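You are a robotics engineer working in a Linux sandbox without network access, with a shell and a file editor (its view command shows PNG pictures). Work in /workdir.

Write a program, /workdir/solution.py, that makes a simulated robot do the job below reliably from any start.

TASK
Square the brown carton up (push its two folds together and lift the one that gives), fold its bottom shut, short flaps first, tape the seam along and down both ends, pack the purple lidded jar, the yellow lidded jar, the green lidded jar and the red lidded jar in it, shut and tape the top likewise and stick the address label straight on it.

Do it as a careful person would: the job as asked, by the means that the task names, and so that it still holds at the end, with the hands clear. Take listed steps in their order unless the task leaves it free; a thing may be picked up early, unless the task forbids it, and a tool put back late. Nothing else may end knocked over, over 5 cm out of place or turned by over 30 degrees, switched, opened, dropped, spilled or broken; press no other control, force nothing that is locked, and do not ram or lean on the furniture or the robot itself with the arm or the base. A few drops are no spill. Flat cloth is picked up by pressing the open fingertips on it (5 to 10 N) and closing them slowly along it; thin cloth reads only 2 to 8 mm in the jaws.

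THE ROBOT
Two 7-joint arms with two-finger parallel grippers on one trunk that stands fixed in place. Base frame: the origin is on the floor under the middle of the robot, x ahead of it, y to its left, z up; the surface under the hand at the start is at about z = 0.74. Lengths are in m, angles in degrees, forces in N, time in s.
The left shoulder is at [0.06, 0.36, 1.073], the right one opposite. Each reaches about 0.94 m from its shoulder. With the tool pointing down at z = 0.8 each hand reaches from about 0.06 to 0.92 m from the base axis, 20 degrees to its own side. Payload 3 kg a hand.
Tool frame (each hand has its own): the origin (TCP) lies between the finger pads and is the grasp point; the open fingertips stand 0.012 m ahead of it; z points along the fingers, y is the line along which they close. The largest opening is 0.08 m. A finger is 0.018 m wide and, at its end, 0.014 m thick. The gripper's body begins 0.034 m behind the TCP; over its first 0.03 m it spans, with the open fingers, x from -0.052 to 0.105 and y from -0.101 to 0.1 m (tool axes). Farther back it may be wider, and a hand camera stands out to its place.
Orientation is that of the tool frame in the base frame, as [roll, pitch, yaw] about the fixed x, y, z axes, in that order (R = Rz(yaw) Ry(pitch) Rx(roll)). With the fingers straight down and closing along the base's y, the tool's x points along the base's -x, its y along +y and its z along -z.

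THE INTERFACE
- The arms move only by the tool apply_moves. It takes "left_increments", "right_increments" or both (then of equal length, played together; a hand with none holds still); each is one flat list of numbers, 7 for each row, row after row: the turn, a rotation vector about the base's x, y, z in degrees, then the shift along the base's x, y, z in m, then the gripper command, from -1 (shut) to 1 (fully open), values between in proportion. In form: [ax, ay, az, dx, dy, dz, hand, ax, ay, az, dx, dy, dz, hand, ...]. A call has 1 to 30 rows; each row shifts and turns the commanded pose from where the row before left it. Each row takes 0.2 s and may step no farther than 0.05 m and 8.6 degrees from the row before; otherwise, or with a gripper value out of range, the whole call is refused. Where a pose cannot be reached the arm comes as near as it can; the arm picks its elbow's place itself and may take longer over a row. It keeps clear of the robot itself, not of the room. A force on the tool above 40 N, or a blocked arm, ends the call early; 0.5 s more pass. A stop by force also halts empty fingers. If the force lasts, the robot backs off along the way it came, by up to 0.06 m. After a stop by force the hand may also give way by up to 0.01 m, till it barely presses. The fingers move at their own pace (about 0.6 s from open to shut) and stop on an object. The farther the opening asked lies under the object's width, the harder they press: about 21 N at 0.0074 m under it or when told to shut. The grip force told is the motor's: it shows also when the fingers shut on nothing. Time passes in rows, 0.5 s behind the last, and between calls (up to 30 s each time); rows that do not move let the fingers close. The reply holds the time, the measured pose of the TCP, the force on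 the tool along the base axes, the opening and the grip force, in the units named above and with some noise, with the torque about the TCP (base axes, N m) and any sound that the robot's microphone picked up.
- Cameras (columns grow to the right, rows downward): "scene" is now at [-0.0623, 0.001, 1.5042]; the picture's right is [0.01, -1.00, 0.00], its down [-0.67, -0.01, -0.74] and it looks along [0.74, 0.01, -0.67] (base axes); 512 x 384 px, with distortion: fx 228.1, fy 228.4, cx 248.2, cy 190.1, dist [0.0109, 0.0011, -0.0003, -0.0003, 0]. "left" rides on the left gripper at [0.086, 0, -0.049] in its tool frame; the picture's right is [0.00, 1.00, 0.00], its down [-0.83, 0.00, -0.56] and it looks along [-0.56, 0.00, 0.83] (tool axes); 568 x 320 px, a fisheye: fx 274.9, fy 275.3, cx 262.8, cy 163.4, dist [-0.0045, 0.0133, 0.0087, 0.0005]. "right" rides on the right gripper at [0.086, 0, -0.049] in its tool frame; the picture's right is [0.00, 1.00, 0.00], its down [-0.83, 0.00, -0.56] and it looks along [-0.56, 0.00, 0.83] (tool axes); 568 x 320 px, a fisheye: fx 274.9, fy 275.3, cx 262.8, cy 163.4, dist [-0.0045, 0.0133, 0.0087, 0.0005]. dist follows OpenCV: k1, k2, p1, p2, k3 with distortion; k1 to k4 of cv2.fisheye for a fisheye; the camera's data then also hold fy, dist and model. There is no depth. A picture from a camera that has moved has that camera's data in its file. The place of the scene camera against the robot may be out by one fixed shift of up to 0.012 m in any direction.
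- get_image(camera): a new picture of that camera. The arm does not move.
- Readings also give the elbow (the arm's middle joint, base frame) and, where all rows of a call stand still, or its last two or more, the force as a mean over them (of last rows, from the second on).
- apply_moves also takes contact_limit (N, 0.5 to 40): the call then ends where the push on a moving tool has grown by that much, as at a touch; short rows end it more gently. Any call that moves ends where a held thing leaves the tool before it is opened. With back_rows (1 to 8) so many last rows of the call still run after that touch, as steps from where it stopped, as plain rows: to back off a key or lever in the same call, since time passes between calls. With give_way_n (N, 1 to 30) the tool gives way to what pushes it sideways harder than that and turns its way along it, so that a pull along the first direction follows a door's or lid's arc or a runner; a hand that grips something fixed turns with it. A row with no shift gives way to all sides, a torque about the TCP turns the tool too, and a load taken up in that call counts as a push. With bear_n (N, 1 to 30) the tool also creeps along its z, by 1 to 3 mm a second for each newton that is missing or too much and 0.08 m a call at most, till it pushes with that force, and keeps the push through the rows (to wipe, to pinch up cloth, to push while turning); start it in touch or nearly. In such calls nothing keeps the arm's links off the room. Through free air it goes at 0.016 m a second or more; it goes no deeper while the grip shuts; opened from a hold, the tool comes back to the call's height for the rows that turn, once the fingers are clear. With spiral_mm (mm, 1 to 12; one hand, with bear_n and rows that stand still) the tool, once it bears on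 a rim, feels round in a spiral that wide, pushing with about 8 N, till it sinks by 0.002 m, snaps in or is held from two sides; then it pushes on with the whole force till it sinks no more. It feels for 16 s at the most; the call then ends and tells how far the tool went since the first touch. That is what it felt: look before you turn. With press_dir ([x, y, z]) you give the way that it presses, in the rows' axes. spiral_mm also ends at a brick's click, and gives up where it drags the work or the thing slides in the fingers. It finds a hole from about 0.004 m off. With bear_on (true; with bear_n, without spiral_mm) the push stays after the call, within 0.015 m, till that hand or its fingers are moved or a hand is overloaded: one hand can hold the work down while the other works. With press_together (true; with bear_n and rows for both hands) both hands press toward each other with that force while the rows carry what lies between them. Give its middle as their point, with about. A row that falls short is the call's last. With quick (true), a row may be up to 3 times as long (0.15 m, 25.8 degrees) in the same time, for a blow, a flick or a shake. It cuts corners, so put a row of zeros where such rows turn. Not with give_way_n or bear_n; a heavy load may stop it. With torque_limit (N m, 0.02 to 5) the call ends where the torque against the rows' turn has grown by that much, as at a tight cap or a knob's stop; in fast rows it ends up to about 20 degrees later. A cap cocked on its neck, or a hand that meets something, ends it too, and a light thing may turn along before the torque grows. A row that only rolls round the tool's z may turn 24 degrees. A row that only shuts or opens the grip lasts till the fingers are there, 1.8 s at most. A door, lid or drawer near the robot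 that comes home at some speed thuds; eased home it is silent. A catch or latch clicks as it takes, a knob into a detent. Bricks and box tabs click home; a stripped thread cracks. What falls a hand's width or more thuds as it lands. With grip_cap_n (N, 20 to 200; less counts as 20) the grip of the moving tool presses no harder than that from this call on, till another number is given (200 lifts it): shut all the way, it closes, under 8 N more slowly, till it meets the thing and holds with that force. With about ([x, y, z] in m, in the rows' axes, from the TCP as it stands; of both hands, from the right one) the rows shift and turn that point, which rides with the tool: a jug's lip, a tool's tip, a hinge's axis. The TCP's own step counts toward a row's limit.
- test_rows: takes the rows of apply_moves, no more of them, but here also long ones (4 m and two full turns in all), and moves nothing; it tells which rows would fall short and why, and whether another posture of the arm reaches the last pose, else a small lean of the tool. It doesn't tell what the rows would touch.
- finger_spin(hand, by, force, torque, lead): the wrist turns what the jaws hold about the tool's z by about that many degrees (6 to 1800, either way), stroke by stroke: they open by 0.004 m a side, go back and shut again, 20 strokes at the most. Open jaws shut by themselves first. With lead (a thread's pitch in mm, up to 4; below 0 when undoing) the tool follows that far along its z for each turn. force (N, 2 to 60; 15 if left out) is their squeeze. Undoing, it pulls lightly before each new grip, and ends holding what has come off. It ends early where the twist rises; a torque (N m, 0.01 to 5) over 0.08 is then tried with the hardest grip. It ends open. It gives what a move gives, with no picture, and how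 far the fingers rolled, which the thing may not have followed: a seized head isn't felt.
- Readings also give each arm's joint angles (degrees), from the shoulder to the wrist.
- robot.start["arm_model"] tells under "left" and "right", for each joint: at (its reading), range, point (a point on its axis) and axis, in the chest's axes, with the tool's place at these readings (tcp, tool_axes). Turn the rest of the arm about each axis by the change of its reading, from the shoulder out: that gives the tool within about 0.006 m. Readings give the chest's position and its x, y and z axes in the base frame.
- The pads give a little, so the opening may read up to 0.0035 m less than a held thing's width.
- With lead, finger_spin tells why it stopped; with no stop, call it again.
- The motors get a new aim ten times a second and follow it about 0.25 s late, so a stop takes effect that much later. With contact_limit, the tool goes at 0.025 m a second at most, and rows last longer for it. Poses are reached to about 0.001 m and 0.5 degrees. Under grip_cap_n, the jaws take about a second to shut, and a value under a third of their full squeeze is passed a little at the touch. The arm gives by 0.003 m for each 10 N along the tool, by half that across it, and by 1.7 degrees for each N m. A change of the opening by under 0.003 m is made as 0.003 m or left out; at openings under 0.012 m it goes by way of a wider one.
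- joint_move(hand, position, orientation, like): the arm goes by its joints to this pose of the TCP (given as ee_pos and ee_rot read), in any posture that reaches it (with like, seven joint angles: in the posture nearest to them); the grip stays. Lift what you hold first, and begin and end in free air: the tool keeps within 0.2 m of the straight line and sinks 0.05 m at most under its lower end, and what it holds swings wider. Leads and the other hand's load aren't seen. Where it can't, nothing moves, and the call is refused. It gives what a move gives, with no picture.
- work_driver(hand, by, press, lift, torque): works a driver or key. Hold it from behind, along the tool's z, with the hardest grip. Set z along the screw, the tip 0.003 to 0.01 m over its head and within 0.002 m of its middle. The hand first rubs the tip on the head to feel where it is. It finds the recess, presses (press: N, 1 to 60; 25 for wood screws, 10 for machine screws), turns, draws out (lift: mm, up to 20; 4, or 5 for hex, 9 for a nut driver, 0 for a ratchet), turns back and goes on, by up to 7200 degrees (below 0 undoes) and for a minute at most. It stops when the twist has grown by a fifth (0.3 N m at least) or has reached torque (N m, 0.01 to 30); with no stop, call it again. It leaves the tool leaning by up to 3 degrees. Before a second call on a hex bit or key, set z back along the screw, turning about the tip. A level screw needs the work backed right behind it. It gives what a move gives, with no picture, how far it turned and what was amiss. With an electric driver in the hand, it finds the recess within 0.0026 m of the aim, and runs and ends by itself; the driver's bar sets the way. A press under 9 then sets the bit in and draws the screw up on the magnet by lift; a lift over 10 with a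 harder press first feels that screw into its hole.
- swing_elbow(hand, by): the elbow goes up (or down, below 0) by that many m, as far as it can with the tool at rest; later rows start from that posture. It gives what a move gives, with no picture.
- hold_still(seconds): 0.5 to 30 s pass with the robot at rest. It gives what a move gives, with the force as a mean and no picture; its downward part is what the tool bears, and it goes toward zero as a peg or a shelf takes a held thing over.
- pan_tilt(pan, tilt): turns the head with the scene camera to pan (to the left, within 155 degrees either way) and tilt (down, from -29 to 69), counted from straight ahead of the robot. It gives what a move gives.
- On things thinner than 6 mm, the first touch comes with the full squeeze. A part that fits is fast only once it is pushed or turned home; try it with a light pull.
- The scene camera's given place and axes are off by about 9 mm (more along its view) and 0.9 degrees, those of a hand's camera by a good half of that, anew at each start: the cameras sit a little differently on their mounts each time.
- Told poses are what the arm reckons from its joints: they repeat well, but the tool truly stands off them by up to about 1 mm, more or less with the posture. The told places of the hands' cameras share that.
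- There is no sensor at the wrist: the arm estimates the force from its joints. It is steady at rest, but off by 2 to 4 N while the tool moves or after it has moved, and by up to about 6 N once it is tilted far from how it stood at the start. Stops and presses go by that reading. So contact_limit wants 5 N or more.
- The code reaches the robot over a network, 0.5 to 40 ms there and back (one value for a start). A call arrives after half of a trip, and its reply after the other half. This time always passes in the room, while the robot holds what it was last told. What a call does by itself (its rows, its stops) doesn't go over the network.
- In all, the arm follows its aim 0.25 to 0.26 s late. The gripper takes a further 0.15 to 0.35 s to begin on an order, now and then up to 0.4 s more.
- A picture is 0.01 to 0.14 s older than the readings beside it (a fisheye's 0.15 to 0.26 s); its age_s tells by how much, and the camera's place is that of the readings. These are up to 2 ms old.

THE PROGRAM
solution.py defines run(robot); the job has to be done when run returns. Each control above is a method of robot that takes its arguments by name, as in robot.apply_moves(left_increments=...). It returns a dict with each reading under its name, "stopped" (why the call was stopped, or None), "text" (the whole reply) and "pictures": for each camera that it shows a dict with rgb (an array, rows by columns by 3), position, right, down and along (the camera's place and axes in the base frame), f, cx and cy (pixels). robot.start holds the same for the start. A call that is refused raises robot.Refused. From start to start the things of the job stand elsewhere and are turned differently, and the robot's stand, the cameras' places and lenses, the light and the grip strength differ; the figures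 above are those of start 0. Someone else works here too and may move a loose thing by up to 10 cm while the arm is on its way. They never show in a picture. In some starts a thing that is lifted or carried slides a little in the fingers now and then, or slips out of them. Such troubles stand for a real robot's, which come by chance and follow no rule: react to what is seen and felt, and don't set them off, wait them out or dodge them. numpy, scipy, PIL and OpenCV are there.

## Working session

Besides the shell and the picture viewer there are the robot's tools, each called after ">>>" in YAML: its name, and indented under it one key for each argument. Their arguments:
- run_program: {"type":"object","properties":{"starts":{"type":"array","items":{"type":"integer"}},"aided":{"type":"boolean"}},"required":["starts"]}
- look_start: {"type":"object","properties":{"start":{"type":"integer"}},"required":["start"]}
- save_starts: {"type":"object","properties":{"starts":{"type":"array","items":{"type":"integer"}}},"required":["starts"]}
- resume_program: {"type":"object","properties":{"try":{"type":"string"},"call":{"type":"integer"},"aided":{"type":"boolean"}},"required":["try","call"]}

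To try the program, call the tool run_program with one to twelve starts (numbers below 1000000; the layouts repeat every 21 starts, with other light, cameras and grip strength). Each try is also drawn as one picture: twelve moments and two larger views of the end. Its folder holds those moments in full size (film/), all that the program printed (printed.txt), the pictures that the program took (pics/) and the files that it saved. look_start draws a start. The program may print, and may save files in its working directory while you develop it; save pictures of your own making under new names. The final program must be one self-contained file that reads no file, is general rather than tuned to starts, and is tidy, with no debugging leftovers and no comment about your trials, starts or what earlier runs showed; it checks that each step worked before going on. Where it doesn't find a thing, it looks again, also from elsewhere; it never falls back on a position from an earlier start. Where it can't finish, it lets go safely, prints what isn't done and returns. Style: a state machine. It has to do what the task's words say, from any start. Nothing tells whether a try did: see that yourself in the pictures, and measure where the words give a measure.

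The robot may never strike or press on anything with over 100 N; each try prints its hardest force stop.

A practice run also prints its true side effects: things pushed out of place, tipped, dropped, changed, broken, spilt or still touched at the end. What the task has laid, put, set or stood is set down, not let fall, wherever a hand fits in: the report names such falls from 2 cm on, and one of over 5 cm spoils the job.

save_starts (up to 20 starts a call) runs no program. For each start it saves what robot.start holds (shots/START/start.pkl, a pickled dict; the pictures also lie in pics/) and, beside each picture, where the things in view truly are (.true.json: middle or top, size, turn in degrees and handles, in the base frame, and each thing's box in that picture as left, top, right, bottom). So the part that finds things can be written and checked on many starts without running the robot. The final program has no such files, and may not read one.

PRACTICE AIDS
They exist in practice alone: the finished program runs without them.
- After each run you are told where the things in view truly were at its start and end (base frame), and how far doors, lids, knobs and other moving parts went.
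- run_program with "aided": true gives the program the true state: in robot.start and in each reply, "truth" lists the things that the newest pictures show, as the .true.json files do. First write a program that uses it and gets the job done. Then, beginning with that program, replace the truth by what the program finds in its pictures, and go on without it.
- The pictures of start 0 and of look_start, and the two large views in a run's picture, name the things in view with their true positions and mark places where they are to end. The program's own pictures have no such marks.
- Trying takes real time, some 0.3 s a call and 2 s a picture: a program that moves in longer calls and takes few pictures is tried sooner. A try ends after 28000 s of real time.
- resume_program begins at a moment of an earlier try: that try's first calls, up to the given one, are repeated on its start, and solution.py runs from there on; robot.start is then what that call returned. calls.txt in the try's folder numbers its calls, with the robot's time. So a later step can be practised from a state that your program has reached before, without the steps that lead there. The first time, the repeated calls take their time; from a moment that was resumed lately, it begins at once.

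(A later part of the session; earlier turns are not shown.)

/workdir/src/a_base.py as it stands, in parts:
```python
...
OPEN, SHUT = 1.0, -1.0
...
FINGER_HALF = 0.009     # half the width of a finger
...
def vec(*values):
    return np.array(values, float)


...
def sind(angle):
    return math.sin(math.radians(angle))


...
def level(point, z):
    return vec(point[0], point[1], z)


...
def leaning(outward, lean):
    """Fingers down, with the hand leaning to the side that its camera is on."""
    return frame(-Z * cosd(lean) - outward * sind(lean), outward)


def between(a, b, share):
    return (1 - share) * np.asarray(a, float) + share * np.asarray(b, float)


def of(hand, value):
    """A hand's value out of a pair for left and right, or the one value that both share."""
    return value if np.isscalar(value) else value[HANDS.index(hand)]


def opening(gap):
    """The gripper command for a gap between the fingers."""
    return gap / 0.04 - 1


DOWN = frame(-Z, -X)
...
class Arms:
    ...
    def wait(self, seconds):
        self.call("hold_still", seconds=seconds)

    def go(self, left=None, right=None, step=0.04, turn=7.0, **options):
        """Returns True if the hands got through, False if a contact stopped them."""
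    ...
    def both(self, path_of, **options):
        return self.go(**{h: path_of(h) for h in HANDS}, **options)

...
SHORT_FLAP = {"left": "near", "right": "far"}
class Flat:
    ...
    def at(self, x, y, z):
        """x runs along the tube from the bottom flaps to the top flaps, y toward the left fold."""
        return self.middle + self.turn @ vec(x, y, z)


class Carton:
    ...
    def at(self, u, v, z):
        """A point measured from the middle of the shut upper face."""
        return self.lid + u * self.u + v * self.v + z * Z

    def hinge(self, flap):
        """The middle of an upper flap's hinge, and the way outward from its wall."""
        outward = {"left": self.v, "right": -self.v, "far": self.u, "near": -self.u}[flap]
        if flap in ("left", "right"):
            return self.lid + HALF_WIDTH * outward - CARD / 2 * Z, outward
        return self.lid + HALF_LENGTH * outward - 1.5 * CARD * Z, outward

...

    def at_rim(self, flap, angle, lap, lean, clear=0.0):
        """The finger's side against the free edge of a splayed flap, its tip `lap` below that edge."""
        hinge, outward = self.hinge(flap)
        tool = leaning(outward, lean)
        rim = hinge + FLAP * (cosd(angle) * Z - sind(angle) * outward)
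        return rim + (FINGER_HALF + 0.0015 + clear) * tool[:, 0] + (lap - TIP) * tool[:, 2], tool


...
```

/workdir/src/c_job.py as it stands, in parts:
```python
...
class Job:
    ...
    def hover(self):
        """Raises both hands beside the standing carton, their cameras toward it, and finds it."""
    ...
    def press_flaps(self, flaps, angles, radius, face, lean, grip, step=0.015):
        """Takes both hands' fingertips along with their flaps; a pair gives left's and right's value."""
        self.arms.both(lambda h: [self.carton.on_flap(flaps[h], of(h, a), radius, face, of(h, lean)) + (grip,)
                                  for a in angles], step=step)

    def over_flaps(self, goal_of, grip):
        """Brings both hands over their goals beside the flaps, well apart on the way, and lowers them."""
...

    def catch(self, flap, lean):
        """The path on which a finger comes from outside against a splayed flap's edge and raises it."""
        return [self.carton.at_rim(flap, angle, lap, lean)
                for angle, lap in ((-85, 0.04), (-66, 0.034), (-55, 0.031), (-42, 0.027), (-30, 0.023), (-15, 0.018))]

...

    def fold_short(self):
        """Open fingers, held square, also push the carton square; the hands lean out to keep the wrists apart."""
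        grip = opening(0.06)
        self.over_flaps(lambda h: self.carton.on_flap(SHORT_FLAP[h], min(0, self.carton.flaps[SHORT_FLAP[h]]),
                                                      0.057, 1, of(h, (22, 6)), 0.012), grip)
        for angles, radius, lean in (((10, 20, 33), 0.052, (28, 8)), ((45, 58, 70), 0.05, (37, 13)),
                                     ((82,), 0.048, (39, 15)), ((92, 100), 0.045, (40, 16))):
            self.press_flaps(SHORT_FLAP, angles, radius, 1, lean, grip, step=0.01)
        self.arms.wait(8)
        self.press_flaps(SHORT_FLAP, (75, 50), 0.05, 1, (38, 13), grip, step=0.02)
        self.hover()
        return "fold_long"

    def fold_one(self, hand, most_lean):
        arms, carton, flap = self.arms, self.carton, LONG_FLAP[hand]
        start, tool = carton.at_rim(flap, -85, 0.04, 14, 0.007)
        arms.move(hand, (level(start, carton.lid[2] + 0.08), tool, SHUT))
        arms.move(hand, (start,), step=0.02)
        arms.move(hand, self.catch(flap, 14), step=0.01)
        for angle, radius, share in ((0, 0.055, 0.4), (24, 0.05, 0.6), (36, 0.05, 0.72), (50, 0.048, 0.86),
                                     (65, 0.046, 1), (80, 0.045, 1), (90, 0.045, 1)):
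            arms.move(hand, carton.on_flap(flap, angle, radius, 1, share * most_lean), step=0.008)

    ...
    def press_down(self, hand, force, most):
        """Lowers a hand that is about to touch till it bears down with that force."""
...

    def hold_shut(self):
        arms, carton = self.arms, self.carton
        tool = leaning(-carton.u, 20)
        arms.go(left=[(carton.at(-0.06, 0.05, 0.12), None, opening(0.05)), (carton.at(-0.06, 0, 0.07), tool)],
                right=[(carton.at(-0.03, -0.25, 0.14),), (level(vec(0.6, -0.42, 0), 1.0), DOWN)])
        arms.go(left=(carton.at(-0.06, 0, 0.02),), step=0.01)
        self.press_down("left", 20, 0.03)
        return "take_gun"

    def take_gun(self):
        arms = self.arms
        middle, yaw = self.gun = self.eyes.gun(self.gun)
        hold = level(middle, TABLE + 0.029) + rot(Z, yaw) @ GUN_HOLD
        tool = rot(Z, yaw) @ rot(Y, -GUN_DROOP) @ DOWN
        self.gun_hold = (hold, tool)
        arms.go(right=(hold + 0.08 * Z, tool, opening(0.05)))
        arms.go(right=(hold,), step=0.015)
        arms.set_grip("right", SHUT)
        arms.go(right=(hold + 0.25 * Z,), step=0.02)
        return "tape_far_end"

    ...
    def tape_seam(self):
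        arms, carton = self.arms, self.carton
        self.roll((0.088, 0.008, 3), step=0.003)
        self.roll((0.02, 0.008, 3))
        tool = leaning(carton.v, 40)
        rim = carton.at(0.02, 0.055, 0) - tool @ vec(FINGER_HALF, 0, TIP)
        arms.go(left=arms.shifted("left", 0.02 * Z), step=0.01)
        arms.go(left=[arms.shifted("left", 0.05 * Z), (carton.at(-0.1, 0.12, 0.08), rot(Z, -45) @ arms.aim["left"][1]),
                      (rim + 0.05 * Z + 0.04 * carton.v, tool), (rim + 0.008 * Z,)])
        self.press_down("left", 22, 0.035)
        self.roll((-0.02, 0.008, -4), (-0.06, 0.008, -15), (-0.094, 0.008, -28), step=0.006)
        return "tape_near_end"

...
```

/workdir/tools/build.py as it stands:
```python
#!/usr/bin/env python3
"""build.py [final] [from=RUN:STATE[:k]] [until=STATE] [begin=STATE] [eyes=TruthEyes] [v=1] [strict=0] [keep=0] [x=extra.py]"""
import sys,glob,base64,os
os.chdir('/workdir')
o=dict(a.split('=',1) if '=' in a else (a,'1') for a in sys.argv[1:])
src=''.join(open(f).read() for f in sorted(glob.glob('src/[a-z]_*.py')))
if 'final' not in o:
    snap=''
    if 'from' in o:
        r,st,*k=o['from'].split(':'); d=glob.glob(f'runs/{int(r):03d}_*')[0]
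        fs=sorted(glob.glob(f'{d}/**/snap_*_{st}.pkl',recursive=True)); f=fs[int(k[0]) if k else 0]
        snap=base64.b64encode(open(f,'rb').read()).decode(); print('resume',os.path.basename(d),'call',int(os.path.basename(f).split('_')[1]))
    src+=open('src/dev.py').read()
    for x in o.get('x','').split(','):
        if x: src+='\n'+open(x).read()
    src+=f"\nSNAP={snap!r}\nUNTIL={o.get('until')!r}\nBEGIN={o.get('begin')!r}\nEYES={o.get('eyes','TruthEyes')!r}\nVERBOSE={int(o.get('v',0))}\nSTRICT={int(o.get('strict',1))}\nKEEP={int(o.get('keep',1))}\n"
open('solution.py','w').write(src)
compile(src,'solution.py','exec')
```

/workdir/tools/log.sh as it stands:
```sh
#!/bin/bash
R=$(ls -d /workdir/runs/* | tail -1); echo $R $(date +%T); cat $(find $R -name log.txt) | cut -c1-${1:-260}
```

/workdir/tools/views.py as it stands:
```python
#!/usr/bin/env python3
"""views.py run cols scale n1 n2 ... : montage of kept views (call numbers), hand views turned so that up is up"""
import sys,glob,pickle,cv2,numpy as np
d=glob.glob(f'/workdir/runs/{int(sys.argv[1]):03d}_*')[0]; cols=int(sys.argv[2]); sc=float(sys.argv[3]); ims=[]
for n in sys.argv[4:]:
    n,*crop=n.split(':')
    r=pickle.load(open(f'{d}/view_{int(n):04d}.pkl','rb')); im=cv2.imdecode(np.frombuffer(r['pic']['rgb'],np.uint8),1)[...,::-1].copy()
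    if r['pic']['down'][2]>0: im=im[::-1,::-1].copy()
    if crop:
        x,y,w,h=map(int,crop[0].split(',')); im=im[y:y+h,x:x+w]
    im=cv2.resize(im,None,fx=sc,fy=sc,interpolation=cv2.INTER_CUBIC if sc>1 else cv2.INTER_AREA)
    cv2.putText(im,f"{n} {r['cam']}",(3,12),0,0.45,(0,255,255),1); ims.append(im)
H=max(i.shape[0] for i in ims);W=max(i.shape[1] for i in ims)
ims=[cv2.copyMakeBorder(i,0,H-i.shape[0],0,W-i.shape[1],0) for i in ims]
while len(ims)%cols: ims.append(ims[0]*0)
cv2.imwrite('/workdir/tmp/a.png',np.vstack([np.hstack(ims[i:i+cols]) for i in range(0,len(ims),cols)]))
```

```bash
cd /workdir && python3 - <<'E'
s=open('src/c_job.py').read()
old=s[s.index("    def catch(self"):s.index("    def fold_short(self")]
new='''    def catch(self, flap, lean, last_lean):
        """The path on which a finger comes from outside against a splayed flap's edge and raises it."""
        return [self.carton.at_rim(flap, angle, lap, between(lean, last_lean, share))
                for angle, lap, share in ((-85, 0.04, 0), (-66, 0.034, 0), (-55, 0.031, 0.15), (-42, 0.027, 0.4),
                                          (-30, 0.023, 0.7), (-15, 0.018, 1))]

    def raise_short(self):
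        carton, lean = self.carton, (20, -14)
        self.over_flaps(lambda h: carton.at_rim(SHORT_FLAP[h], -85, 0.04, of(h, lean), 0.007), SHUT)
        self.arms.both(lambda h: self.catch(SHORT_FLAP[h], of(h, lean), of(h, (24, 4))), step=0.01)
        self.press_flaps(SHORT_FLAP, (0, 20), 0.052, 1, (27, 7), SHUT, step=0.01)
        self.press_flaps(SHORT_FLAP, (35, 50), 0.052, 1, (34, 10), SHUT, step=0.01)
        self.arms.wait(3)
        self.press_flaps(SHORT_FLAP, (30, 10, -10), 0.055, 1, (28, 6), SHUT)
        self.hover()
        return "fold_short"

'''
s=s.replace(old,new).replace("self.catch(flap, 14)","self.catch(flap, 14, 14)")
open('src/c_job.py','w').write(s)
E
tools/build.py from=49:raise_short until=fetch_label
```

```text
resume 049_start0 call 293
```

>>> resume_program:
  try: "049_start0"
  call: 293
  aided: true

```text
start 0: the program ran to its end; ended at 697 s after 101 calls; force stops 0; side effects: none; picture: runs/050_start0/film.png
truly, at the start (base frame, m): brown carton middle [0.713, 0.023, 0.742], turned -82.0 degrees; purple lidded jar middle [0.771, 0.291, 0.782], turned -103.0 degrees; brown carton inside top [0.669, 0.017, 0.813], turned -82.0 degrees; yellow lidded jar middle [0.763, 0.201, 0.782], turned -85.0 degrees; green lidded jar middle [0.857, 0.283, 0.782], turned -90.0 degrees; red lidded jar middle [0.849, 0.193, 0.782], turned -107.0 degrees; address label middle [0.826, -0.281, 0.815], turned -85.0 degrees; brown carton back bottom flap middle [0.646, -0.127, 0.751], turned to 0.0 degrees (shut 90.0, open 0.0); brown carton back wall middle [0.732, -0.115, 0.751], turned to 178.0 degrees (shut 90.0, open 0.0); label feeder middle [0.852, -0.278, 0.777], turned -85.0 degrees; brown carton back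 top flap middle [0.817, -0.104, 0.751], turned to 0.0 degrees (shut 90.0, open 0.0); brown carton front bottom flap middle [0.627, 0.012, 0.742], turned to 0.0 degrees (shut 90.0, open 0.0); red tape gun middle [0.762, -0.451, 0.769], turned 14.0 degrees; brown carton left bottom flap middle [0.628, 0.037, 0.748], turned to 0.0 degrees (shut 90.0, open 0.0)
truly, at the end (base frame, m): brown carton middle [0.649, -0.148, 0.792], turned 164.0 degrees; address label middle [0.826, -0.281, 0.815], turned -85.0 degrees; brown carton back top flap middle [0.672, -0.043, 0.843], turned to 90.4 degrees (shut 90.0, open 0.0); brown carton front top flap middle [0.659, -0.114, 0.843], turned to 90.3 degrees (shut 90.0, open 0.0); brown carton right top flap middle [0.54, -0.044, 0.851], turned to -70.4 degrees (shut 90.0, open 0.0); brown carton left top flap middle [0.724, -0.097, 0.839], turned to 90.0 degrees (shut 90.0, open 0.0); brown carton back wall middle [0.682, -0.009, 0.792], turned to 92.7 degrees (shut 90.0, open 0.0); brown carton right wall middle [0.572, -0.052, 0.792], turned to 87.3 degrees (shut 90.0, open 0.0); brown carton left wall middle [0.759, -0.105, 0.792], turned to 87.3 degrees (shut 90.0, open 0.0); label feeder middle [0.852, -0.278, 0.777], turned -85.0 degrees; parcel board middle [0.81, 0.242, 0.745], turned -95.0 degrees; red tape gun middle [0.775, -0.45, 0.769], turned 14.0 degrees; parcel leaflet middle [1.065, -0.012, 0.873], turned -94.0 degrees
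truly, parts that move: brown carton back bottom flap turns from 90 (shut) to 0 (open) degrees: 0 at the start, 0 to 90.2 on the way, 90 at the end; brown carton back wall turns from 90 (shut) to 0 (open) degrees: 178 at the start, 92.7 to 178 on the way, 92.7 at the end; brown carton back top flap turns from 90 (shut) to 0 (open) degrees: 0 at the start, -70 to 90.4 on the way, 90.4 at the end; brown carton front bottom flap turns from 90 (shut) to 0 (open) degrees: 0 at the start, 0 to 90.2 on the way, 90 at the end; brown carton left bottom flap turns from 90 (shut) to 0 (open) degrees: 0 at the start, 0 to 89.8 on the way, 89.7 at the end; brown carton front top flap turns from 90 (shut) to 0 (open) degrees: -69.9 at the start, -69.9 to 90.4 on the way, 90.3 at the end; brown carton right top flap turns from 90 (shut) to 0 (open) degrees: -70.3 at the start, -116.7 to -70.3 on the way, -70.4 at the end; brown carton left top flap turns from 90 (shut) to 0 (open) degrees: -59.1 at the start, -74.3 to 97.5 on the way, 90 at the end
```

```bash
cd /workdir && tools/log.sh 170 | grep -v "fold_one:4\|hover:30"
```

```text
/workdir/runs/050_start0 00:04:24
== raise_short (after call 293)
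294 t509 over_flaps:418 |L [493,-70,960] F[1.0,0.5,-3.9] g0.0 |R [853,-114,955] F[0.8,0.8,-0.5] g0.0
295 t511 over_flaps:419 |L [493,-70,819] F[0.7,0.0,0.5] g0.0 |R [854,-116,825] F[4.2,-3.8,3.7] g0.0 NEAR [leaflet r.stalk 11]
296 t514 raise_short:449 |L [543,-78,902] F[0.5,0.2,-4.4] g0.0 |R [789,-107,901] F[3.2,-4.4,1.8] g0.0 NEAR [leaflet r.stalk 10]
297 t516 press_flaps:404 |L [575,-82,899] F[0.5,0.4,-5.3] g0.0 |R [755,-102,896] F[1.4,0.7,0.5] g0.0
298 t517 press_flaps:404 |L [600,-85,889] F[0.8,-1.0,-3.1] g0.0 |R [730,-99,885] F[6.8,-2.0,4.1] g0.0
299 t520 raise_short:452 |L [600,-85,889] F[0.6,-0.9,-3.0] g0.0 |R [730,-99,885] F[6.5,-1.8,4.3] g0.0
300 t522 press_flaps:404 |L [547,-77,899] F[3.0,1.0,-2.4] g0.0 |R [782,-106,896] F[1.1,-0.7,0.3] g0.0
   CARTON [657.0, -89.2, 792.0] yaw -8.9 skew 2.5 tilt 90 {'left': -70, 'right': -70, 'near': -70, 'far': 6}
== fold_short (after call 304)
305 t530 over_flaps:418 |L [500,-66,960] F[2.4,-1.0,-3.3] g59.8 |R [777,-108,955] F[1.6,-1.1,2.1] g60.1
306 t532 over_flaps:419 |L [500,-67,845] F[-0.4,1.5,-0.4] g60.1 |R [777,-108,902] F[-0.9,-0.4,2.0] g60.1
307 t535 press_flaps:404 |L [580,-79,897] F[-1.2,1.0,-2.9] g59.8 |R [736,-100,894] F[4.1,-0.9,0.1] g60.1
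308 t537 press_flaps:404 |L [598,-83,874] F[-7.0,3.7,0.6] g59.8 |R [713,-98,873] F[4.1,0.6,2.4] g60.1
309 t538 press_flaps:404 |L [601,-84,865] F[-7.6,3.5,0.0] g59.8 |R [710,-97,864] F[3.9,-1.3,4.8] g60.1
310 t538 press_flaps:404 |L [603,-84,849] F[-6.0,1.4,-1.8] g59.8 |R [711,-96,850] F[2.1,-1.7,3.8] g59.8
311 t547 fold_short:465 |L [603,-84,849] F[-5.7,1.1,-2.0] g59.8 |R [710,-96,849] F[1.8,-1.5,3.8] g59.8
312 t548 press_flaps:404 |L [590,-81,887] F[2.3,-1.6,-3.8] g59.8 |R [724,-99,885] F[2.0,-0.5,-0.3] g60.1
   CARTON [665.5, -91.5, 792.0] yaw -9.2 skew 2.4 tilt 90 {'left': -70, 'right': -70, 'near': -70, 'far': 56}
== fold_long (after call 316)
317 t554 fold_long:484 |L [690,64,970] F[0.5,-0.8,-3.3] g79.8 |R [659,-142,927] F[0.3,-1.1,3.1] g80.1
318 t557 fold_long:485 |R [659,-142,848] F[-0.1,-1.9,5.0] g79.8
329 t571 fold_long:487 |R [656,-162,917] F[-0.5,-0.5,0.5] g80.1 NEAR [hands r.box-box 12]
340 t594 fold_long:489 |L [670,-65,862] F[2.7,2.0,2.1] g0.0 |R [663,-119,860] F[-2.0,-3.9,2.1] g0.0
341 t595 press_flaps:404 |L [672,-48,887] F[1.3,1.3,-2.8] g0.0 |R [660,-137,884] F[1.8,-0.8,-1.8] g0.0 NEAR [hands r.box-box 11]
   CARTON [665.2, -91.8, 792.0] yaw -8.9 skew 2.5 tilt 90 {'left': 39, 'right': 41, 'near': -70, 'far': 88}
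== hold_shut (after call 345)
346 t602 hold_shut:512 |L [605,-85,919] F[1.1,0.6,-2.3] g49.9 |R [602,-420,1002] F[1.1,-1.9,1.5] g80.1
347 t604 hold_shut:514 |L [605,-87,873] F[-1.4,-4.3,4.3] g49.1
348 t605 press_down:506 |L [604,-88,867] F[-1.2,-3.6,6.8] g48.6
349 t606 press_down:506 |L [605,-87,859] F[-0.2,-1.5,8.2] g49.7
350 t607 press_down:506 |L [605,-87,858] F[-4.0,2.9,18.8] g49.4
351 t607 press_down:506 |L [605,-87,858] F[-5.2,4.0,23.3] g49.4
== take_gun (after call 351)
   SEEN red tape gun [0.762, -0.455, 0.769] 14.0 0
354 t609 take_gun:524 |R [721,-482,848] F[0.5,-1.0,1.8] g49.9
355 t611 take_gun:525 |R [720,-482,767] F[1.2,0.1,1.1] g49.9
356 t613 take_gun:526 |R [721,-482,768] F[1.8,1.2,3.3] g22.1
357 t617 take_gun:527 |R [721,-482,1018] F[1.4,-2.0,-2.7] g22.1
== tape_far_end (after call 357)
358 t622 tape_far_end:543 |R [652,-319,1122] F[1.0,-0.9,-6.8] g22.1
359 t625 tape_far_end:544 |R [839,-114,982] F[0.4,0.5,-6.5] g22.1
360 t628 roll:537 |R [825,-113,983] F[3.5,-1.5,-6.6] g27.0 T[-0.16,-0.99,-0.09] >> heard: rip
361 t630 roll:537 |R [826,-113,1034] F[4.7,-2.5,-3.0] g29.9 T[-0.08,-0.86,-0.23] >> heard: rip, rip
362 t634 roll:537 |R [797,-107,1066] F[2.0,-1.0,-4.7] g22.1
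== tape_seam (after call 362)
363 t636 roll:537 |R [797,-106,1049] F[1.7,-1.1,6.6] g22.1
364 t640 roll:537 |R [731,-96,1049] F[3.9,-0.3,10.2] g22.1 >> heard: rip, rip
365 t640 tape_seam:563 |L [604,-84,862] F[1.7,-1.0,-5.3] g49.9
366 t645 tape_seam:564 |L [692,-42,871] F[2.1,1.7,-3.5] g49.9 >> heard: rip NEAR [hands l.box-body 15]
367 t646 press_down:506 |L [692,-42,863] F[2.3,1.0,-1.6] g49.9
368 t647 press_down:506 |L [692,-42,860] F[-2.3,2.6,5.1] g49.7
369 t648 press_down:506 |L [692,-42,859] F[-4.5,3.7,18.7] g49.7
370 t654 roll:537 |R [557,-70,1045] F[3.3,0.9,2.9] g23.1 T[0.21,-0.67,0.11] >> heard: rip, rip
371 t656 roll:537 |R [517,-63,1038] F[2.5,-0.5,1.2] g23.1 T[-0.02,-0.51,0.03]
== tape_near_end (after call 371)
372 t662 roll:537 |R [380,-41,912] F[2.1,-0.7,-0.4] g23.1 q[-4,10,33,162,143,77,-78] T[-0.23,-0.97,0.13]
373 t663 roll:537 |R [381,-41,910] F[-4.1,1.1,1.7] g23.4 q[-4,10,33,162,142,76,-78] T[-0.49,-0.8,0.0]
374 t663 roll:537 |R [384,-42,911] F[-1.7,0.9,0.8] g23.4 T[-0.54,-0.82,0.02]
375 t664 roll:537 |R [387,-42,911] F[-3.2,0.8,-0.1] g23.4 T[-0.49,-0.78,-0.27]
376 t665 roll:537 |R [389,-43,911] F[-2.0,-0.9,-0.2] g23.4 T[-0.39,-0.79,-0.17]
377 t666 roll:537 |R [391,-43,911] F[-1.3,-0.2,-0.7] g23.4 T[-0.31,-0.91,-0.18]
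378 t666 roll:537 |R [393,-43,911] F[0.8,-2.3,-2.1] g23.4 T[-0.22,-0.87,0.07]
379 t667 roll:537 |R [395,-43,911] F[1.0,-0.7,-1.8] g23.4 T[-0.18,-0.93,0.17]
380 t669 roll:537 |R [397,-43,868] F[-3.1,0.3,1.6] g28.3 T[-0.38,-1.07,-0.04]
381 t675 roll:537 |R [469,-54,1101] F[-1.7,0.0,-3.6] g22.1 >> heard: snap
382 t676 tape_near_end:584 |L [692,-42,867] F[1.4,-0.1,-2.8] g49.9
383 t677 tape_near_end:585 |L [689,64,988] F[1.6,-1.0,-3.0] g49.9
== return_gun (after call 383)
384 t679 return_gun:591 |R [602,-318,1120] F[1.1,-0.7,-5.4] g22.1
385 t685 return_gun:592 |R [722,-480,1016] F[2.1,-0.8,-3.9] g22.1
386 t687 return_gun:593 |R [721,-480,797] F[1.0,-1.5,-0.6] g22.1
387 t688 return_gun:594 |R [721,-481,769] F[-0.5,-0.5,5.0] g22.1
388 t691 return_gun:595 |R [721,-481,769] F[-0.1,-0.1,2.1] g49.9
389 t693 return_gun:596 |R [601,-378,1000] F[-0.3,-1.3,1.2] g49.9
   SEEN red tape gun [0.775, -0.45, 0.769] 14.0 0
   CARTON [665.5, -78.5, 792.0] yaw -15.8 skew 2.5 tilt 90 {'left': 90, 'right': 90, 'near': -70, 'far': 90}
== fetch_label (after call 394)
```

```bash
cd /workdir && python3 - <<'E'
s=open('src/c_job.py').read()
old=s[s.index("    def catch(self"):s.index("        self.press_flaps(SHORT_FLAP, (0, 20), 0.052")]
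new='''    def beside(self, flap, lean):
        """Where a finger can come down outside a splayed flap without meeting it."""
        position, tool = self.carton.at_rim(flap, -78, 0.036, lean)
        return position + (0.012 + 0.036 * sind(max(lean, 0))) * self.carton.hinge(flap)[1], tool

    def catch(self, flap, lean, last_lean):
        """The path on which a finger comes from outside against a splayed flap's edge and raises it."""
        return [self.carton.at_rim(flap, angle, lap, between(lean, last_lean, share))
                for angle, lap, share in ((-78, 0.036, 0), (-66, 0.034, 0), (-55, 0.031, 0.15), (-42, 0.027, 0.4),
                                          (-30, 0.023, 0.7), (-15, 0.018, 1))]

    def raise_short(self):
        lean = (20, -14)
        self.over_flaps(lambda h: self.beside(SHORT_FLAP[h], of(h, lean)), SHUT)
        self.arms.both(lambda h: self.catch(SHORT_FLAP[h], of(h, lean), of(h, (24, 4))), step=0.01)
'''
s=s.replace(old,new).replace("start, tool = carton.at_rim(flap, -85, 0.04, 14, 0.007)","start, tool = self.beside(flap, 14)")
open('src/c_job.py','w').write(s)
s=open('src/a_base.py').read()
s=s.replace("def at_rim(self, flap, angle, lap, lean, clear=0.0):","def at_rim(self, flap, angle, lap, lean):").replace("(FINGER_HALF + 0.0015 + clear)","(FINGER_HALF + 0.0015)")
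open('src/a_base.py','w').write(s)
E
tools/build.py from=49:raise_short until=fetch_label x=exp/ends.py; cat exp/ends.py
```

```text
resume 049_start0 call 293
def ends(self):
    c=self.carton
    self.arms.go(left=(c.at(-0.14,0.03,0.1),leaning(-c.u,10)),right=(c.at(0.13,-0.03,0.1),leaning(c.u,0)))
    self.eyes.look('left','right')
    self.hover()
_r=Job.return_gun
def return_gun(self):
    s=_r(self); ends(self); return s
Job.return_gun=return_gun
```

>>> resume_program:
  try: "049_start0"
  call: 293
  aided: true

```text
start 0: the program ran to its end; ended at 610 s after 65 calls; force stops 1, the hardest at 43 N; side effects: jam carton back top is still touched; jam carton front top is still touched; picture: runs/051_start0/film.png
truly, at the start (base frame, m): brown carton middle [0.713, 0.023, 0.742], turned -82.0 degrees; purple lidded jar middle [0.771, 0.291, 0.782], turned -103.0 degrees; brown carton inside top [0.669, 0.017, 0.813], turned -82.0 degrees; yellow lidded jar middle [0.763, 0.201, 0.782], turned -85.0 degrees; green lidded jar middle [0.857, 0.283, 0.782], turned -90.0 degrees; red lidded jar middle [0.849, 0.193, 0.782], turned -107.0 degrees; address label middle [0.826, -0.281, 0.815], turned -85.0 degrees; brown carton back bottom flap middle [0.646, -0.127, 0.751], turned to 0.0 degrees (shut 90.0, open 0.0); brown carton back wall middle [0.732, -0.115, 0.751], turned to 178.0 degrees (shut 90.0, open 0.0); label feeder middle [0.852, -0.278, 0.777], turned -85.0 degrees; brown carton back top flap middle [0.817, -0.104, 0.751], turned to 0.0 degrees (shut 90.0, open 0.0); brown carton front bottom flap middle [0.627, 0.012, 0.742], turned to 0.0 degrees (shut 90.0, open 0.0); red tape gun middle [0.762, -0.451, 0.769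], turned 14.0 degrees; brown carton left bottom flap middle [0.628, 0.037, 0.748], turned to 0.0 degrees (shut 90.0, open 0.0)
truly, at the end (base frame, m): brown carton middle [0.636, -0.147, 0.792], turned 162.0 degrees; address label middle [0.826, -0.281, 0.815], turned -85.0 degrees; brown carton right top flap middle [0.597, -0.058, 0.839], turned to 89.6 degrees (shut 90.0, open 0.0); brown carton front top flap middle [0.646, -0.114, 0.852], turned to 75.4 degrees (shut 90.0, open 0.0); red tape gun middle [0.762, -0.455, 0.769], turned 14.0 degrees; brown carton back top flap middle [0.663, -0.043, 0.845], turned to 87.0 degrees (shut 90.0, open 0.0); brown carton right wall middle [0.563, -0.048, 0.792], turned to 87.3 degrees (shut 90.0, open 0.0); brown carton back wall middle [0.674, -0.009, 0.792], turned to 92.7 degrees (shut 90.0, open 0.0); brown carton front bottom flap middle [0.647, -0.113, 0.742], turned to 90.0 degrees (shut 90.0, open 0.0); brown carton left wall middle [0.747, -0.108, 0.792], turned to 87.3 degrees (shut 90.0, open 0.0); label feeder middle [0.852, -0.278, 0.777], turned -85.0 degrees; parcel board middle [0.81, 0.242, 0.745], turned -95.0 degrees
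truly, parts that move: brown carton back bottom flap turns from 90 (shut) to 0 (open) degrees: 0 at the start, 0 to 90.1 on the way, 90 at the end; brown carton back wall turns from 90 (shut) to 0 (open) degrees: 178 at the start, 92.7 to 178 on the way, 92.7 at the end; brown carton back top flap turns from 90 (shut) to 0 (open) degrees: 0 at the start, -69.8 to 87.8 on the way, 87 at the end; brown carton front bottom flap turns from 90 (shut) to 0 (open) degrees: 0 at the start, 0 to 90.1 on the way, 90 at the end; brown carton left bottom flap turns from 90 (shut) to 0 (open) degrees: 0 at the start, 0 to 89.7 on the way, 89.7 at the end; brown carton front top flap turns from 90 (shut) to 0 (open) degrees: -69.9 at the start, -69.9 to 90 on the way, 75.4 at the end; brown carton right top flap turns from 90 (shut) to 0 (open) degrees: -70.3 at the start, -70.3 to 94.9 on the way, 89.6 at the end; brown carton left top flap turns from 90 (shut) to 0 (open) degrees: -59.5 at the start, -63.6 to 101.1 on the way, 89.3 at the end
```

```bash
cd /workdir && tools/log.sh 170 | grep -v "fold_one:4\|hover:30\|press_down\|_gun:"
```

```text
/workdir/runs/051_start0 00:07:41
== raise_short (after call 293)
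294 t509 over_flaps:418 |L [475,-68,960] F[1.1,0.3,-3.8] g0.0 |R [857,-117,956] F[1.0,0.4,0.0] g0.0
295 t511 over_flaps:419 |L [475,-68,833] F[1.1,0.5,-1.4] g0.0 |R [856,-116,834] F[0.6,-0.1,1.2] g0.0 NEAR [leaflet r.stalk 7]
296 t514 raise_short:454 |L [544,-77,902] F[-0.5,0.1,-5.1] g0.0 |R [789,-108,901] F[3.0,-1.2,-0.4] g0.0 NEAR [leaflet r.stalk 8]
297 t516 press_flaps:404 |L [574,-81,899] F[-1.7,0.8,-4.4] g0.0 |R [754,-103,895] F[1.1,1.4,0.2] g0.0
298 t517 press_flaps:404 |L [599,-84,889] F[-1.6,-0.6,-2.3] g0.0 |R [730,-100,885] F[8.4,-0.3,3.2] g0.0
299 t520 raise_short:457 |L [599,-84,889] F[-0.3,-0.9,-1.4] g0.0 |R [729,-100,885] F[7.3,-1.1,4.0] g0.0
300 t522 press_flaps:404 |L [546,-77,900] F[2.9,1.7,-2.5] g0.0 |R [782,-107,896] F[0.5,0.1,-0.5] g0.0
   CARTON [659.2, -89.5, 792.0] yaw -8.6 skew 2.6 tilt 90 {'left': -70, 'right': -70, 'near': 7, 'far': 6}
== fold_short (after call 304)
305 t530 over_flaps:418 |L [539,-74,960] F[1.3,-0.6,-3.0] g59.8 |R [779,-108,955] F[1.0,-1.6,2.5] g60.1
306 t532 over_flaps:419 |L [539,-74,905] F[1.5,1.3,-0.6] g59.8 |R [780,-109,900] F[1.5,0.0,3.3] g60.1
307 t533 press_flaps:404 |L [581,-80,898] F[-1.9,0.5,-2.4] g59.8 |R [738,-102,893] F[4.4,-2.1,0.4] g60.1
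308 t535 press_flaps:404 |L [603,-84,875] F[-3.4,2.7,0.5] g60.3 |R [715,-98,872] F[4.0,-1.3,2.6] g60.3
309 t536 press_flaps:404 |L [606,-84,866] F[0.8,0.5,1.4] g60.1 |R [712,-98,862] F[3.4,-2.0,4.2] g60.3
310 t537 press_flaps:404 |L [608,-84,852] F[0.4,2.6,1.4] g59.8 |R [712,-98,848] F[2.7,-0.7,4.8] g60.1
311 t545 fold_short:470 |L [608,-84,852] F[0.1,2.0,0.9] g59.8 |R [712,-98,848] F[2.8,-1.0,5.1] g59.8
312 t547 press_flaps:404 |L [593,-81,887] F[2.9,-0.9,-4.4] g59.8 |R [726,-100,884] F[1.0,-0.3,-1.3] g60.1
   CARTON [659.2, -89.5, 792.0] yaw -8.6 skew 2.6 tilt 90 {'left': -70, 'right': -70, 'near': 46, 'far': 59}
== fold_long (after call 316)
317 t553 fold_long:489 |L [683,67,970] F[0.8,-1.2,-3.2] g79.8 |R [652,-142,926] F[0.7,0.5,1.1] g80.1
318 t555 fold_long:490 |R [652,-142,849] F[-2.0,-3.0,7.1] g79.6
329 t570 fold_long:492 |R [650,-161,916] F[0.3,-0.8,-2.2] g80.1 NEAR [hands r.box-box 15]
340 t593 fold_long:494 |L [664,-62,863] F[2.5,2.2,2.1] g0.0 |R [657,-119,860] F[0.8,-3.3,5.7] g0.0
341 t594 press_flaps:404 |L [666,-44,888] F[1.5,-0.6,-3.4] g0.0 |R [654,-136,883] F[2.1,-0.3,-2.5] g0.0 NEAR [hands r.box-box 14]
   CARTON [654.0, -92.0, 792.0] yaw -11.3 skew 2.5 tilt 90 {'left': 36, 'right': 41, 'near': 88, 'far': 88}
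== hold_shut (after call 345)
346 t601 hold_shut:517 |L [595,-81,921] F[1.8,0.0,-2.5] g49.9 |R [602,-420,1001] F[0.2,0.3,0.9] g80.1
347 t603 hold_shut:519 |L [594,-85,874] F[-0.4,-2.5,4.0] g49.1
== take_gun (after call 351)
   SEEN red tape gun [0.762, -0.455, 0.769] 14.0 0
SETBACK take_gun stopped in row 6 (left hand): the force on the tool passed its limit at 43 N (the readings are from after the stop); the commanded pose is now the measur
```

```bash
cd /workdir && tools/log.sh 200 | sed -n '17,60p' | cut -c1-150; cat runs/051_start0/calls.txt | tail -12; python3 tools/views.py 51 2 1 344 345 356 357
```

```text
308 t535 press_flaps:404 |L [603,-84,875] F[-3.4,2.7,0.5] g60.3 |R [715,-98,872] F[4.0,-1.3,2.6] g60.3
309 t536 press_flaps:404 |L [606,-84,866] F[0.8,0.5,1.4] g60.1 |R [712,-98,862] F[3.4,-2.0,4.2] g60.3
310 t537 press_flaps:404 |L [608,-84,852] F[0.4,2.6,1.4] g59.8 |R [712,-98,848] F[2.7,-0.7,4.8] g60.1
311 t545 fold_short:470 |L [608,-84,852] F[0.1,2.0,0.9] g59.8 |R [712,-98,848] F[2.8,-1.0,5.1] g59.8
312 t547 press_flaps:404 |L [593,-81,887] F[2.9,-0.9,-4.4] g59.8 |R [726,-100,884] F[1.0,-0.3,-1.3] g60.1
313 t548 hover:302 |L [593,-81,990] F[0.8,1.0,-3.5] g59.8 |R [726,-100,986] F[2.1,-1.6,0.4] g60.1
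314 t551 hover:303 |L [644,3,990] F[0.4,-0.4,-3.4] g79.8 |R [617,-174,985] F[1.9,0.2,0.6] g80.1
   CARTON [659.2, -89.5, 792.0] yaw -8.6 skew 2.6 tilt 90 {'left': -70, 'right': -70, 'near': 46, 'far': 59}
== fold_long (after call 316)
317 t553 fold_long:489 |L [683,67,970] F[0.8,-1.2,-3.2] g79.8 |R [652,-142,926] F[0.7,0.5,1.1] g80.1
318 t555 fold_long:490 |R [652,-142,849] F[-2.0,-3.0,7.1] g79.6
319 t557 fold_one:478 |L [684,73,931] F[1.2,0.9,-3.0] g0.0
320 t558 fold_one:479 |L [684,73,837] F[1.5,0.4,-1.8] g0.0
321 t561 fold_one:480 |L [674,7,908] F[2.0,2.0,-4.5] g0.0
322 t562 fold_one:483 |L [672,-8,907] F[2.1,3.6,-1.6] g0.0
323 t563 fold_one:483 |L [670,-27,902] F[2.9,3.1,-2.0] g0.0
324 t564 fold_one:483 |L [668,-38,898] F[1.2,4.0,-4.3] g0.0
325 t565 fold_one:483 |L [666,-47,890] F[0.4,4.3,-1.6] g0.0
326 t566 fold_one:483 |L [665,-53,882] F[0.0,4.1,1.7] g0.0
327 t567 fold_one:483 |L [664,-59,872] F[-1.6,3.6,3.6] g0.0 NEAR [hands l.box-box 16]
328 t568 fold_one:483 |L [664,-61,864] F[1.2,4.0,3.8] g0.0 NEAR [hands l.box-box 13]
329 t570 fold_long:492 |R [650,-161,916] F[0.3,-0.8,-2.2] g80.1 NEAR [hands r.box-box 15]
330 t571 fold_one:478 |R [636,-253,926] F[-0.1,-1.0,-0.1] g0.0
331 t573 fold_one:479 |R [636,-252,833] F[1.9,0.2,2.2] g0.0
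332 t576 fold_one:480 |R [646,-187,903] F[0.1,-2.7,-1.3] g0.0
333 t577 fold_one:483 |R [648,-172,901] F[-1.0,-3.4,1.2] g0.0
334 t578 fold_one:483 |R [651,-152,897] F[2.3,-4.7,0.5] g0.0
335 t579 fold_one:483 |R [652,-143,894] F[1.0,-4.5,-0.3] g0.0
336 t580 fold_one:483 |R [654,-134,886] F[-1.0,-3.3,0.8] g0.0
337 t581 fold_one:483 |R [655,-128,877] F[-0.3,-6.4,4.1] g0.0
338 t582 fold_one:483 |R [656,-123,867] F[-0.4,-4.9,6.0] g0.0 NEAR [hands r.box-box 17]
339 t583 fold_one:483 |R [657,-119,860] F[1.3,-3.6,5.5] g0.0 NEAR [hands r.box-box 15]
340 t593 fold_long:494 |L [664,-62,863] F[2.5,2.2,2.1] g0.0 |R [657,-119,860] F[0.8,-3.3,5.7] g0.0
341 t594 press_flaps:404 |L [666,-44,888] F[1.5,-0.6,-3.4] g0.0 |R [654,-136,883] F[2.1,-0.3,-2.5] g0.0 NEAR [hands r.box-box 14]
342 t595 hover:302 |L [667,-44,990] F[2.0,0.2,-3.9] g0.0 |R [653,-135,985] F[1.9,-0.6,-0.5] g0.0
343 t597 hover:303 |L [644,3,990] F[1.6,-0.5,-2.3] g80.1 |R [618,-175,986] F[1.2,-0.1,-0.1] g80.1
   CARTON [654.0, -92.0, 792.0] yaw -11.3 skew 2.5 tilt 90 {'left': 36, 'right': 41, 'near': 88, 'far': 88}
== hold_shut (after call 345)
346 t601 hold_shut:517 |L [595,-81,921] F[1.8,0.0,-2.5] g49.9 |R [602,-420,1001] F[0.2,0.3,0.9] g80.1
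347 t603 hold_shut:519 |L [594,-85,874] F[-0.4,-2.5,4.0] g49.1
348 t604 press_down:511 |L [594,-86,868] F[-1.5,-3.4,7.5] g48.6
349 t604 press_down:511 |L [594,-86,863] F[-3.4,-3.8,11.3] g47.6
350 t605 press_down:511 |L [594,-86,862] F[-5.3,-0.2,20.7] g47.3 T[-0.61,0.16,0.1]
351 t606 press_down:511 |L [594,-86,862] F[-7.0,3.0,23.6] g47.3 T[-0.71,0.19,0.05]
347 602.7 s apply_moves
348 603.6 s apply_moves
349 604.5 s apply_moves
350 605.4 s apply_moves
351 606.1 s apply_moves
352 606.2 s get_image
353 606.2 s get_image
354 608.0 s apply_moves
355 610.1 s apply_moves
356 610.1 s get_image
357 610.1 s get_image
358 610.2 s get_image
```

View /workdir/tmp/a.png

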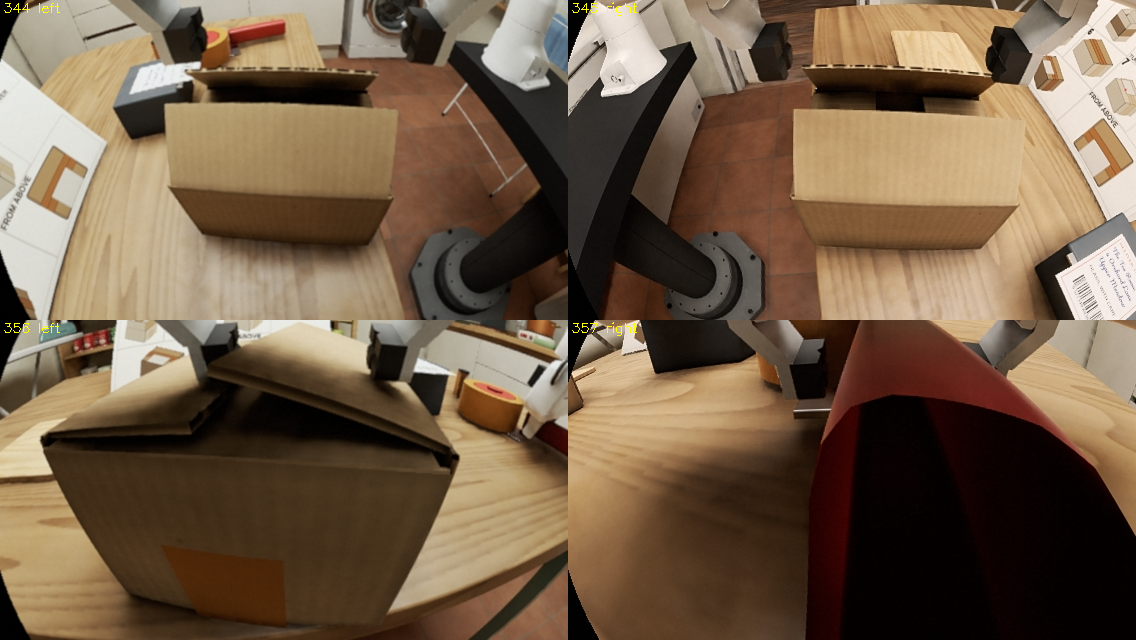

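```bash
cd /workdir && python3 - <<'E'
s=open('src/c_job.py').read()
old=s[s.index("    def hold_shut(self"):s.index("    def take_gun(self")]
new='''    def hold_shut(self):
        """The left hand presses both long flaps down, a finger on each, and so also holds the carton in place."""
        arms, carton = self.arms, self.carton
        tool = leaning(-carton.u, 20)
        arms.go(left=[(carton.at(-0.06, 0.05, 0.12), None, OPEN), (carton.at(-0.06, 0, 0.085), tool)],
                right=[(carton.at(-0.03, -0.25, 0.14),), (level(vec(0.6, -0.42, 0), 1.0), DOWN)])
        arms.go(left=(carton.at(-0.06, 0, 0.02),), step=0.008)
        self.press_down("left", 20, 0.03)
        return "take_gun"

'''
s=s.replace(old,new)
s=s.replace("(rim + 0.05 * Z + 0.04 * carton.v, tool), (rim + 0.008 * Z,)])","(rim + 0.05 * Z + 0.04 * carton.v, tool, opening(0.05)), (rim + 0.008 * Z,)])")
open('src/c_job.py','w').write(s)
E
tools/build.py from=51:hold_shut until=fetch_label x=exp/ends.py
```

```text
resume 051_start0 call 345
```

>>> resume_program:
  try: "051_start0"
  call: 345
  aided: true

```text
start 0: the program ran to its end; ended at 698 s after 52 calls; force stops 0; side effects: none; picture: runs/052_start0/film.png
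truly, at the start (base frame, m): brown carton middle [0.713, 0.023, 0.742], turned -82.0 degrees; purple lidded jar middle [0.771, 0.291, 0.782], turned -103.0 degrees; brown carton inside top [0.669, 0.017, 0.813], turned -82.0 degrees; yellow lidded jar middle [0.763, 0.201, 0.782], turned -85.0 degrees; green lidded jar middle [0.857, 0.283, 0.782], turned -90.0 degrees; red lidded jar middle [0.849, 0.193, 0.782], turned -107.0 degrees; address label middle [0.826, -0.281, 0.815], turned -85.0 degrees; brown carton back bottom flap middle [0.646, -0.127, 0.751], turned to 0.0 degrees (shut 90.0, open 0.0); brown carton back wall middle [0.732, -0.115, 0.751], turned to 178.0 degrees (shut 90.0, open 0.0); label feeder middle [0.852, -0.278, 0.777], turned -85.0 degrees; brown carton back top flap middle [0.817, -0.104, 0.751], turned to 0.0 degrees (shut 90.0, open 0.0); brown carton front bottom flap middle [0.627, 0.012, 0.742], turned to 0.0 degrees (shut 90.0, open 0.0); red tape gun middle [0.762, -0.451, 0.769], turned 14.0 degrees; brown carton left bottom flap middle [0.628, 0.037, 0.748], turned to 0.0 degrees (shut 90.0, open 0.0)
truly, at the end (base frame, m): brown carton middle [0.643, -0.163, 0.792], turned 169.0 degrees; address label middle [0.826, -0.281, 0.815], turned -85.0 degrees; brown carton front top flap middle [0.65, -0.128, 0.843], turned to 90.3 degrees (shut 90.0, open 0.0); brown carton back top flap middle [0.658, -0.056, 0.843], turned to 90.3 degrees (shut 90.0, open 0.0); brown carton right top flap middle [0.595, -0.078, 0.839], turned to 90.0 degrees (shut 90.0, open 0.0); brown carton left top flap middle [0.714, -0.105, 0.839], turned to 90.0 degrees (shut 90.0, open 0.0); brown carton back wall middle [0.665, -0.021, 0.792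], turned to 92.7 degrees (shut 90.0, open 0.0); brown carton right wall middle [0.559, -0.073, 0.792], turned to 87.3 degrees (shut 90.0, open 0.0); brown carton left wall middle [0.749, -0.111, 0.792], turned to 87.3 degrees (shut 90.0, open 0.0); label feeder middle [0.852, -0.278, 0.777], turned -85.0 degrees; parcel board middle [0.81, 0.242, 0.745], turned -95.0 degrees; red tape gun middle [0.775, -0.449, 0.769], turned 14.0 degrees; parcel leaflet middle [1.065, -0.012, 0.873], turned -94.0 degrees
truly, parts that move: brown carton back bottom flap turns from 90 (shut) to 0 (open) degrees: 0 at the start, 0 to 90.1 on the way, 90 at the end; brown carton back wall turns from 90 (shut) to 0 (open) degrees: 178 at the start, 92.7 to 178 on the way, 92.7 at the end; brown carton back top flap turns from 90 (shut) to 0 (open) degrees: 0 at the start, -69.8 to 90.3 on the way, 90.3 at the end; brown carton front bottom flap turns from 90 (shut) to 0 (open) degrees: 0 at the start, 0 to 90.1 on the way, 90 at the end; brown carton left bottom flap turns from 90 (shut) to 0 (open) degrees: 0 at the start, 0 to 89.7 on the way, 89.7 at the end; brown carton front top flap turns from 90 (shut) to 0 (open) degrees: -69.9 at the start, -69.9 to 90.4 on the way, 90.3 at the end; brown carton right top flap turns from 90 (shut) to 0 (open) degrees: -70.3 at the start, -70.3 to 94.9 on the way, 90 at the end; brown carton left top flap turns from 90 (shut) to 0 (open) degrees: -59.5 at the start, -63.6 to 101.1 on the way, 90 at the end
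```

```bash
cd /workdir && tools/log.sh 170 | grep -v "fold_one:4\|hover:30\|_gun:"; ls runs/052*/view*
```

```text
/workdir/runs/052_start0 00:13:10
== hold_shut (after call 345)
346 t601 hold_shut:518 |L [595,-82,935] F[1.9,0.6,-2.5] g80.1 |R [602,-420,1001] F[0.6,0.1,0.8] g80.1
347 t604 hold_shut:520 |L [596,-82,874] F[-0.5,0.8,6.0] g80.1
348 t604 press_down:511 |L [596,-83,867] F[-1.1,0.0,7.6] g79.6
349 t605 press_down:511 |L [596,-83,861] F[1.9,0.7,9.8] g78.8
350 t606 press_down:511 |L [596,-83,858] F[-0.2,0.7,18.0] g78.5
351 t607 press_down:511 |L [596,-83,858] F[-2.0,2.7,24.9] g78.5
== take_gun (after call 351)
   stale ['red tape gun']
   SEEN red tape gun [0.762, -0.455, 0.769] 14.0 0
== tape_far_end (after call 357)
358 t620 tape_far_end:549 |R [651,-320,1122] F[0.1,-0.3,-4.9] g22.1
359 t624 tape_far_end:550 |R [825,-122,982] F[-0.2,-2.4,-4.9] g22.1
360 t626 roll:543 |R [812,-120,982] F[4.9,-0.6,-5.0] g27.6 T[-0.35,-0.74,0.08] >> heard: rip
361 t628 roll:543 |R [813,-121,1031] F[3.9,-0.2,-4.8] g30.4 T[-0.21,-1.12,-0.34] >> heard: rip
362 t632 roll:543 |R [785,-113,1066] F[1.7,0.5,-6.2] g22.1
== tape_seam (after call 362)
363 t635 roll:543 |R [785,-113,1050] F[2.5,0.5,10.6] g22.6 >> heard: rip
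364 t638 roll:543 |R [718,-99,1047] F[2.9,-1.3,6.4] g22.9 >> heard: rip, rip
365 t639 tape_seam:569 |L [595,-82,862] F[0.3,0.2,-2.2] g80.1
366 t643 tape_seam:570 |L [685,-42,873] F[1.4,0.7,-3.2] g49.9 NEAR [hands l.box-body 12]
367 t644 press_down:511 |L [684,-42,865] F[2.3,0.5,-1.8] g49.9
368 t645 press_down:511 |L [685,-42,859] F[0.8,2.1,4.1] g49.9
369 t646 press_down:511 |L [685,-42,859] F[-3.3,3.9,17.9] g49.9
370 t652 roll:543 |R [546,-64,1045] F[3.5,0.2,4.2] g23.4 T[-0.05,-0.86,0.1] >> heard: rip, rip, rip
371 t654 roll:543 |R [504,-56,1037] F[2.2,0.2,-0.7] g23.4 T[0.13,-0.57,0.06] >> heard: rip
== tape_near_end (after call 371)
372 t660 roll:543 |R [368,-29,909] F[1.2,-0.3,-5.6] g23.1 q[-2,9,36,163,150,76,-79] >> heard: rip
373 t661 roll:543 |R [371,-29,910] F[-3.2,0.2,-5.4] g23.4 q[-2,10,36,163,149,76,-78] >> heard: rip
374 t662 roll:543 |R [372,-29,908] F[-5.2,0.1,-4.6] g23.9 q[-2,10,36,163,149,76,-78]
375 t664 roll:543 |R [374,-30,865] F[-1.6,0.3,-5.9] g24.2 >> heard: rip, snap, rip
376 t669 roll:543 |R [459,-46,1101] F[-3.5,1.4,-6.0] g22.6 T[-0.19,-0.05,-0.63] >> heard: snap
377 t670 tape_near_end:590 |L [685,-42,868] F[1.5,1.1,-4.8] g49.9
378 t672 tape_near_end:591 |L [685,63,990] F[0.8,0.6,-2.8] g49.9
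== return_gun (after call 378)
   stale ['red tape gun']
   SEEN red tape gun [0.775, -0.449, 0.769] 14.0 0
   CARTON [654.0, -92.0, 792.0] yaw -11.3 skew 2.5 tilt 90 {'left': 90, 'right': 90, 'near': 90, 'far': 90}
391 t693 ends:936 |L [523,-36,949] F[3.0,0.7,-1.9] g80.1 |R [777,-144,944] F[-0.6,-1.0,1.6] g80.1
   CARTON [654.0, -92.0, 792.0] yaw -11.3 skew 2.5 tilt 90 {'left': 90, 'right': 90, 'near': 90, 'far': 90}
== fetch_label (after call 397)
runs/052_start0/view_0352.pkl
runs/052_start0/view_0353.pkl
runs/052_start0/view_0385.pkl
runs/052_start0/view_0386.pkl
runs/052_start0/view_0389.pkl
runs/052_start0/view_0390.pkl
runs/052_start0/view_0392.pkl
runs/052_start0/view_0393.pkl
runs/052_start0/view_0396.pkl
runs/052_start0/view_0397.pkl
```

```bash
cd /workdir && python3 tools/views.py 52 2 1 392 393 396 397
```

```text
(no output)
```

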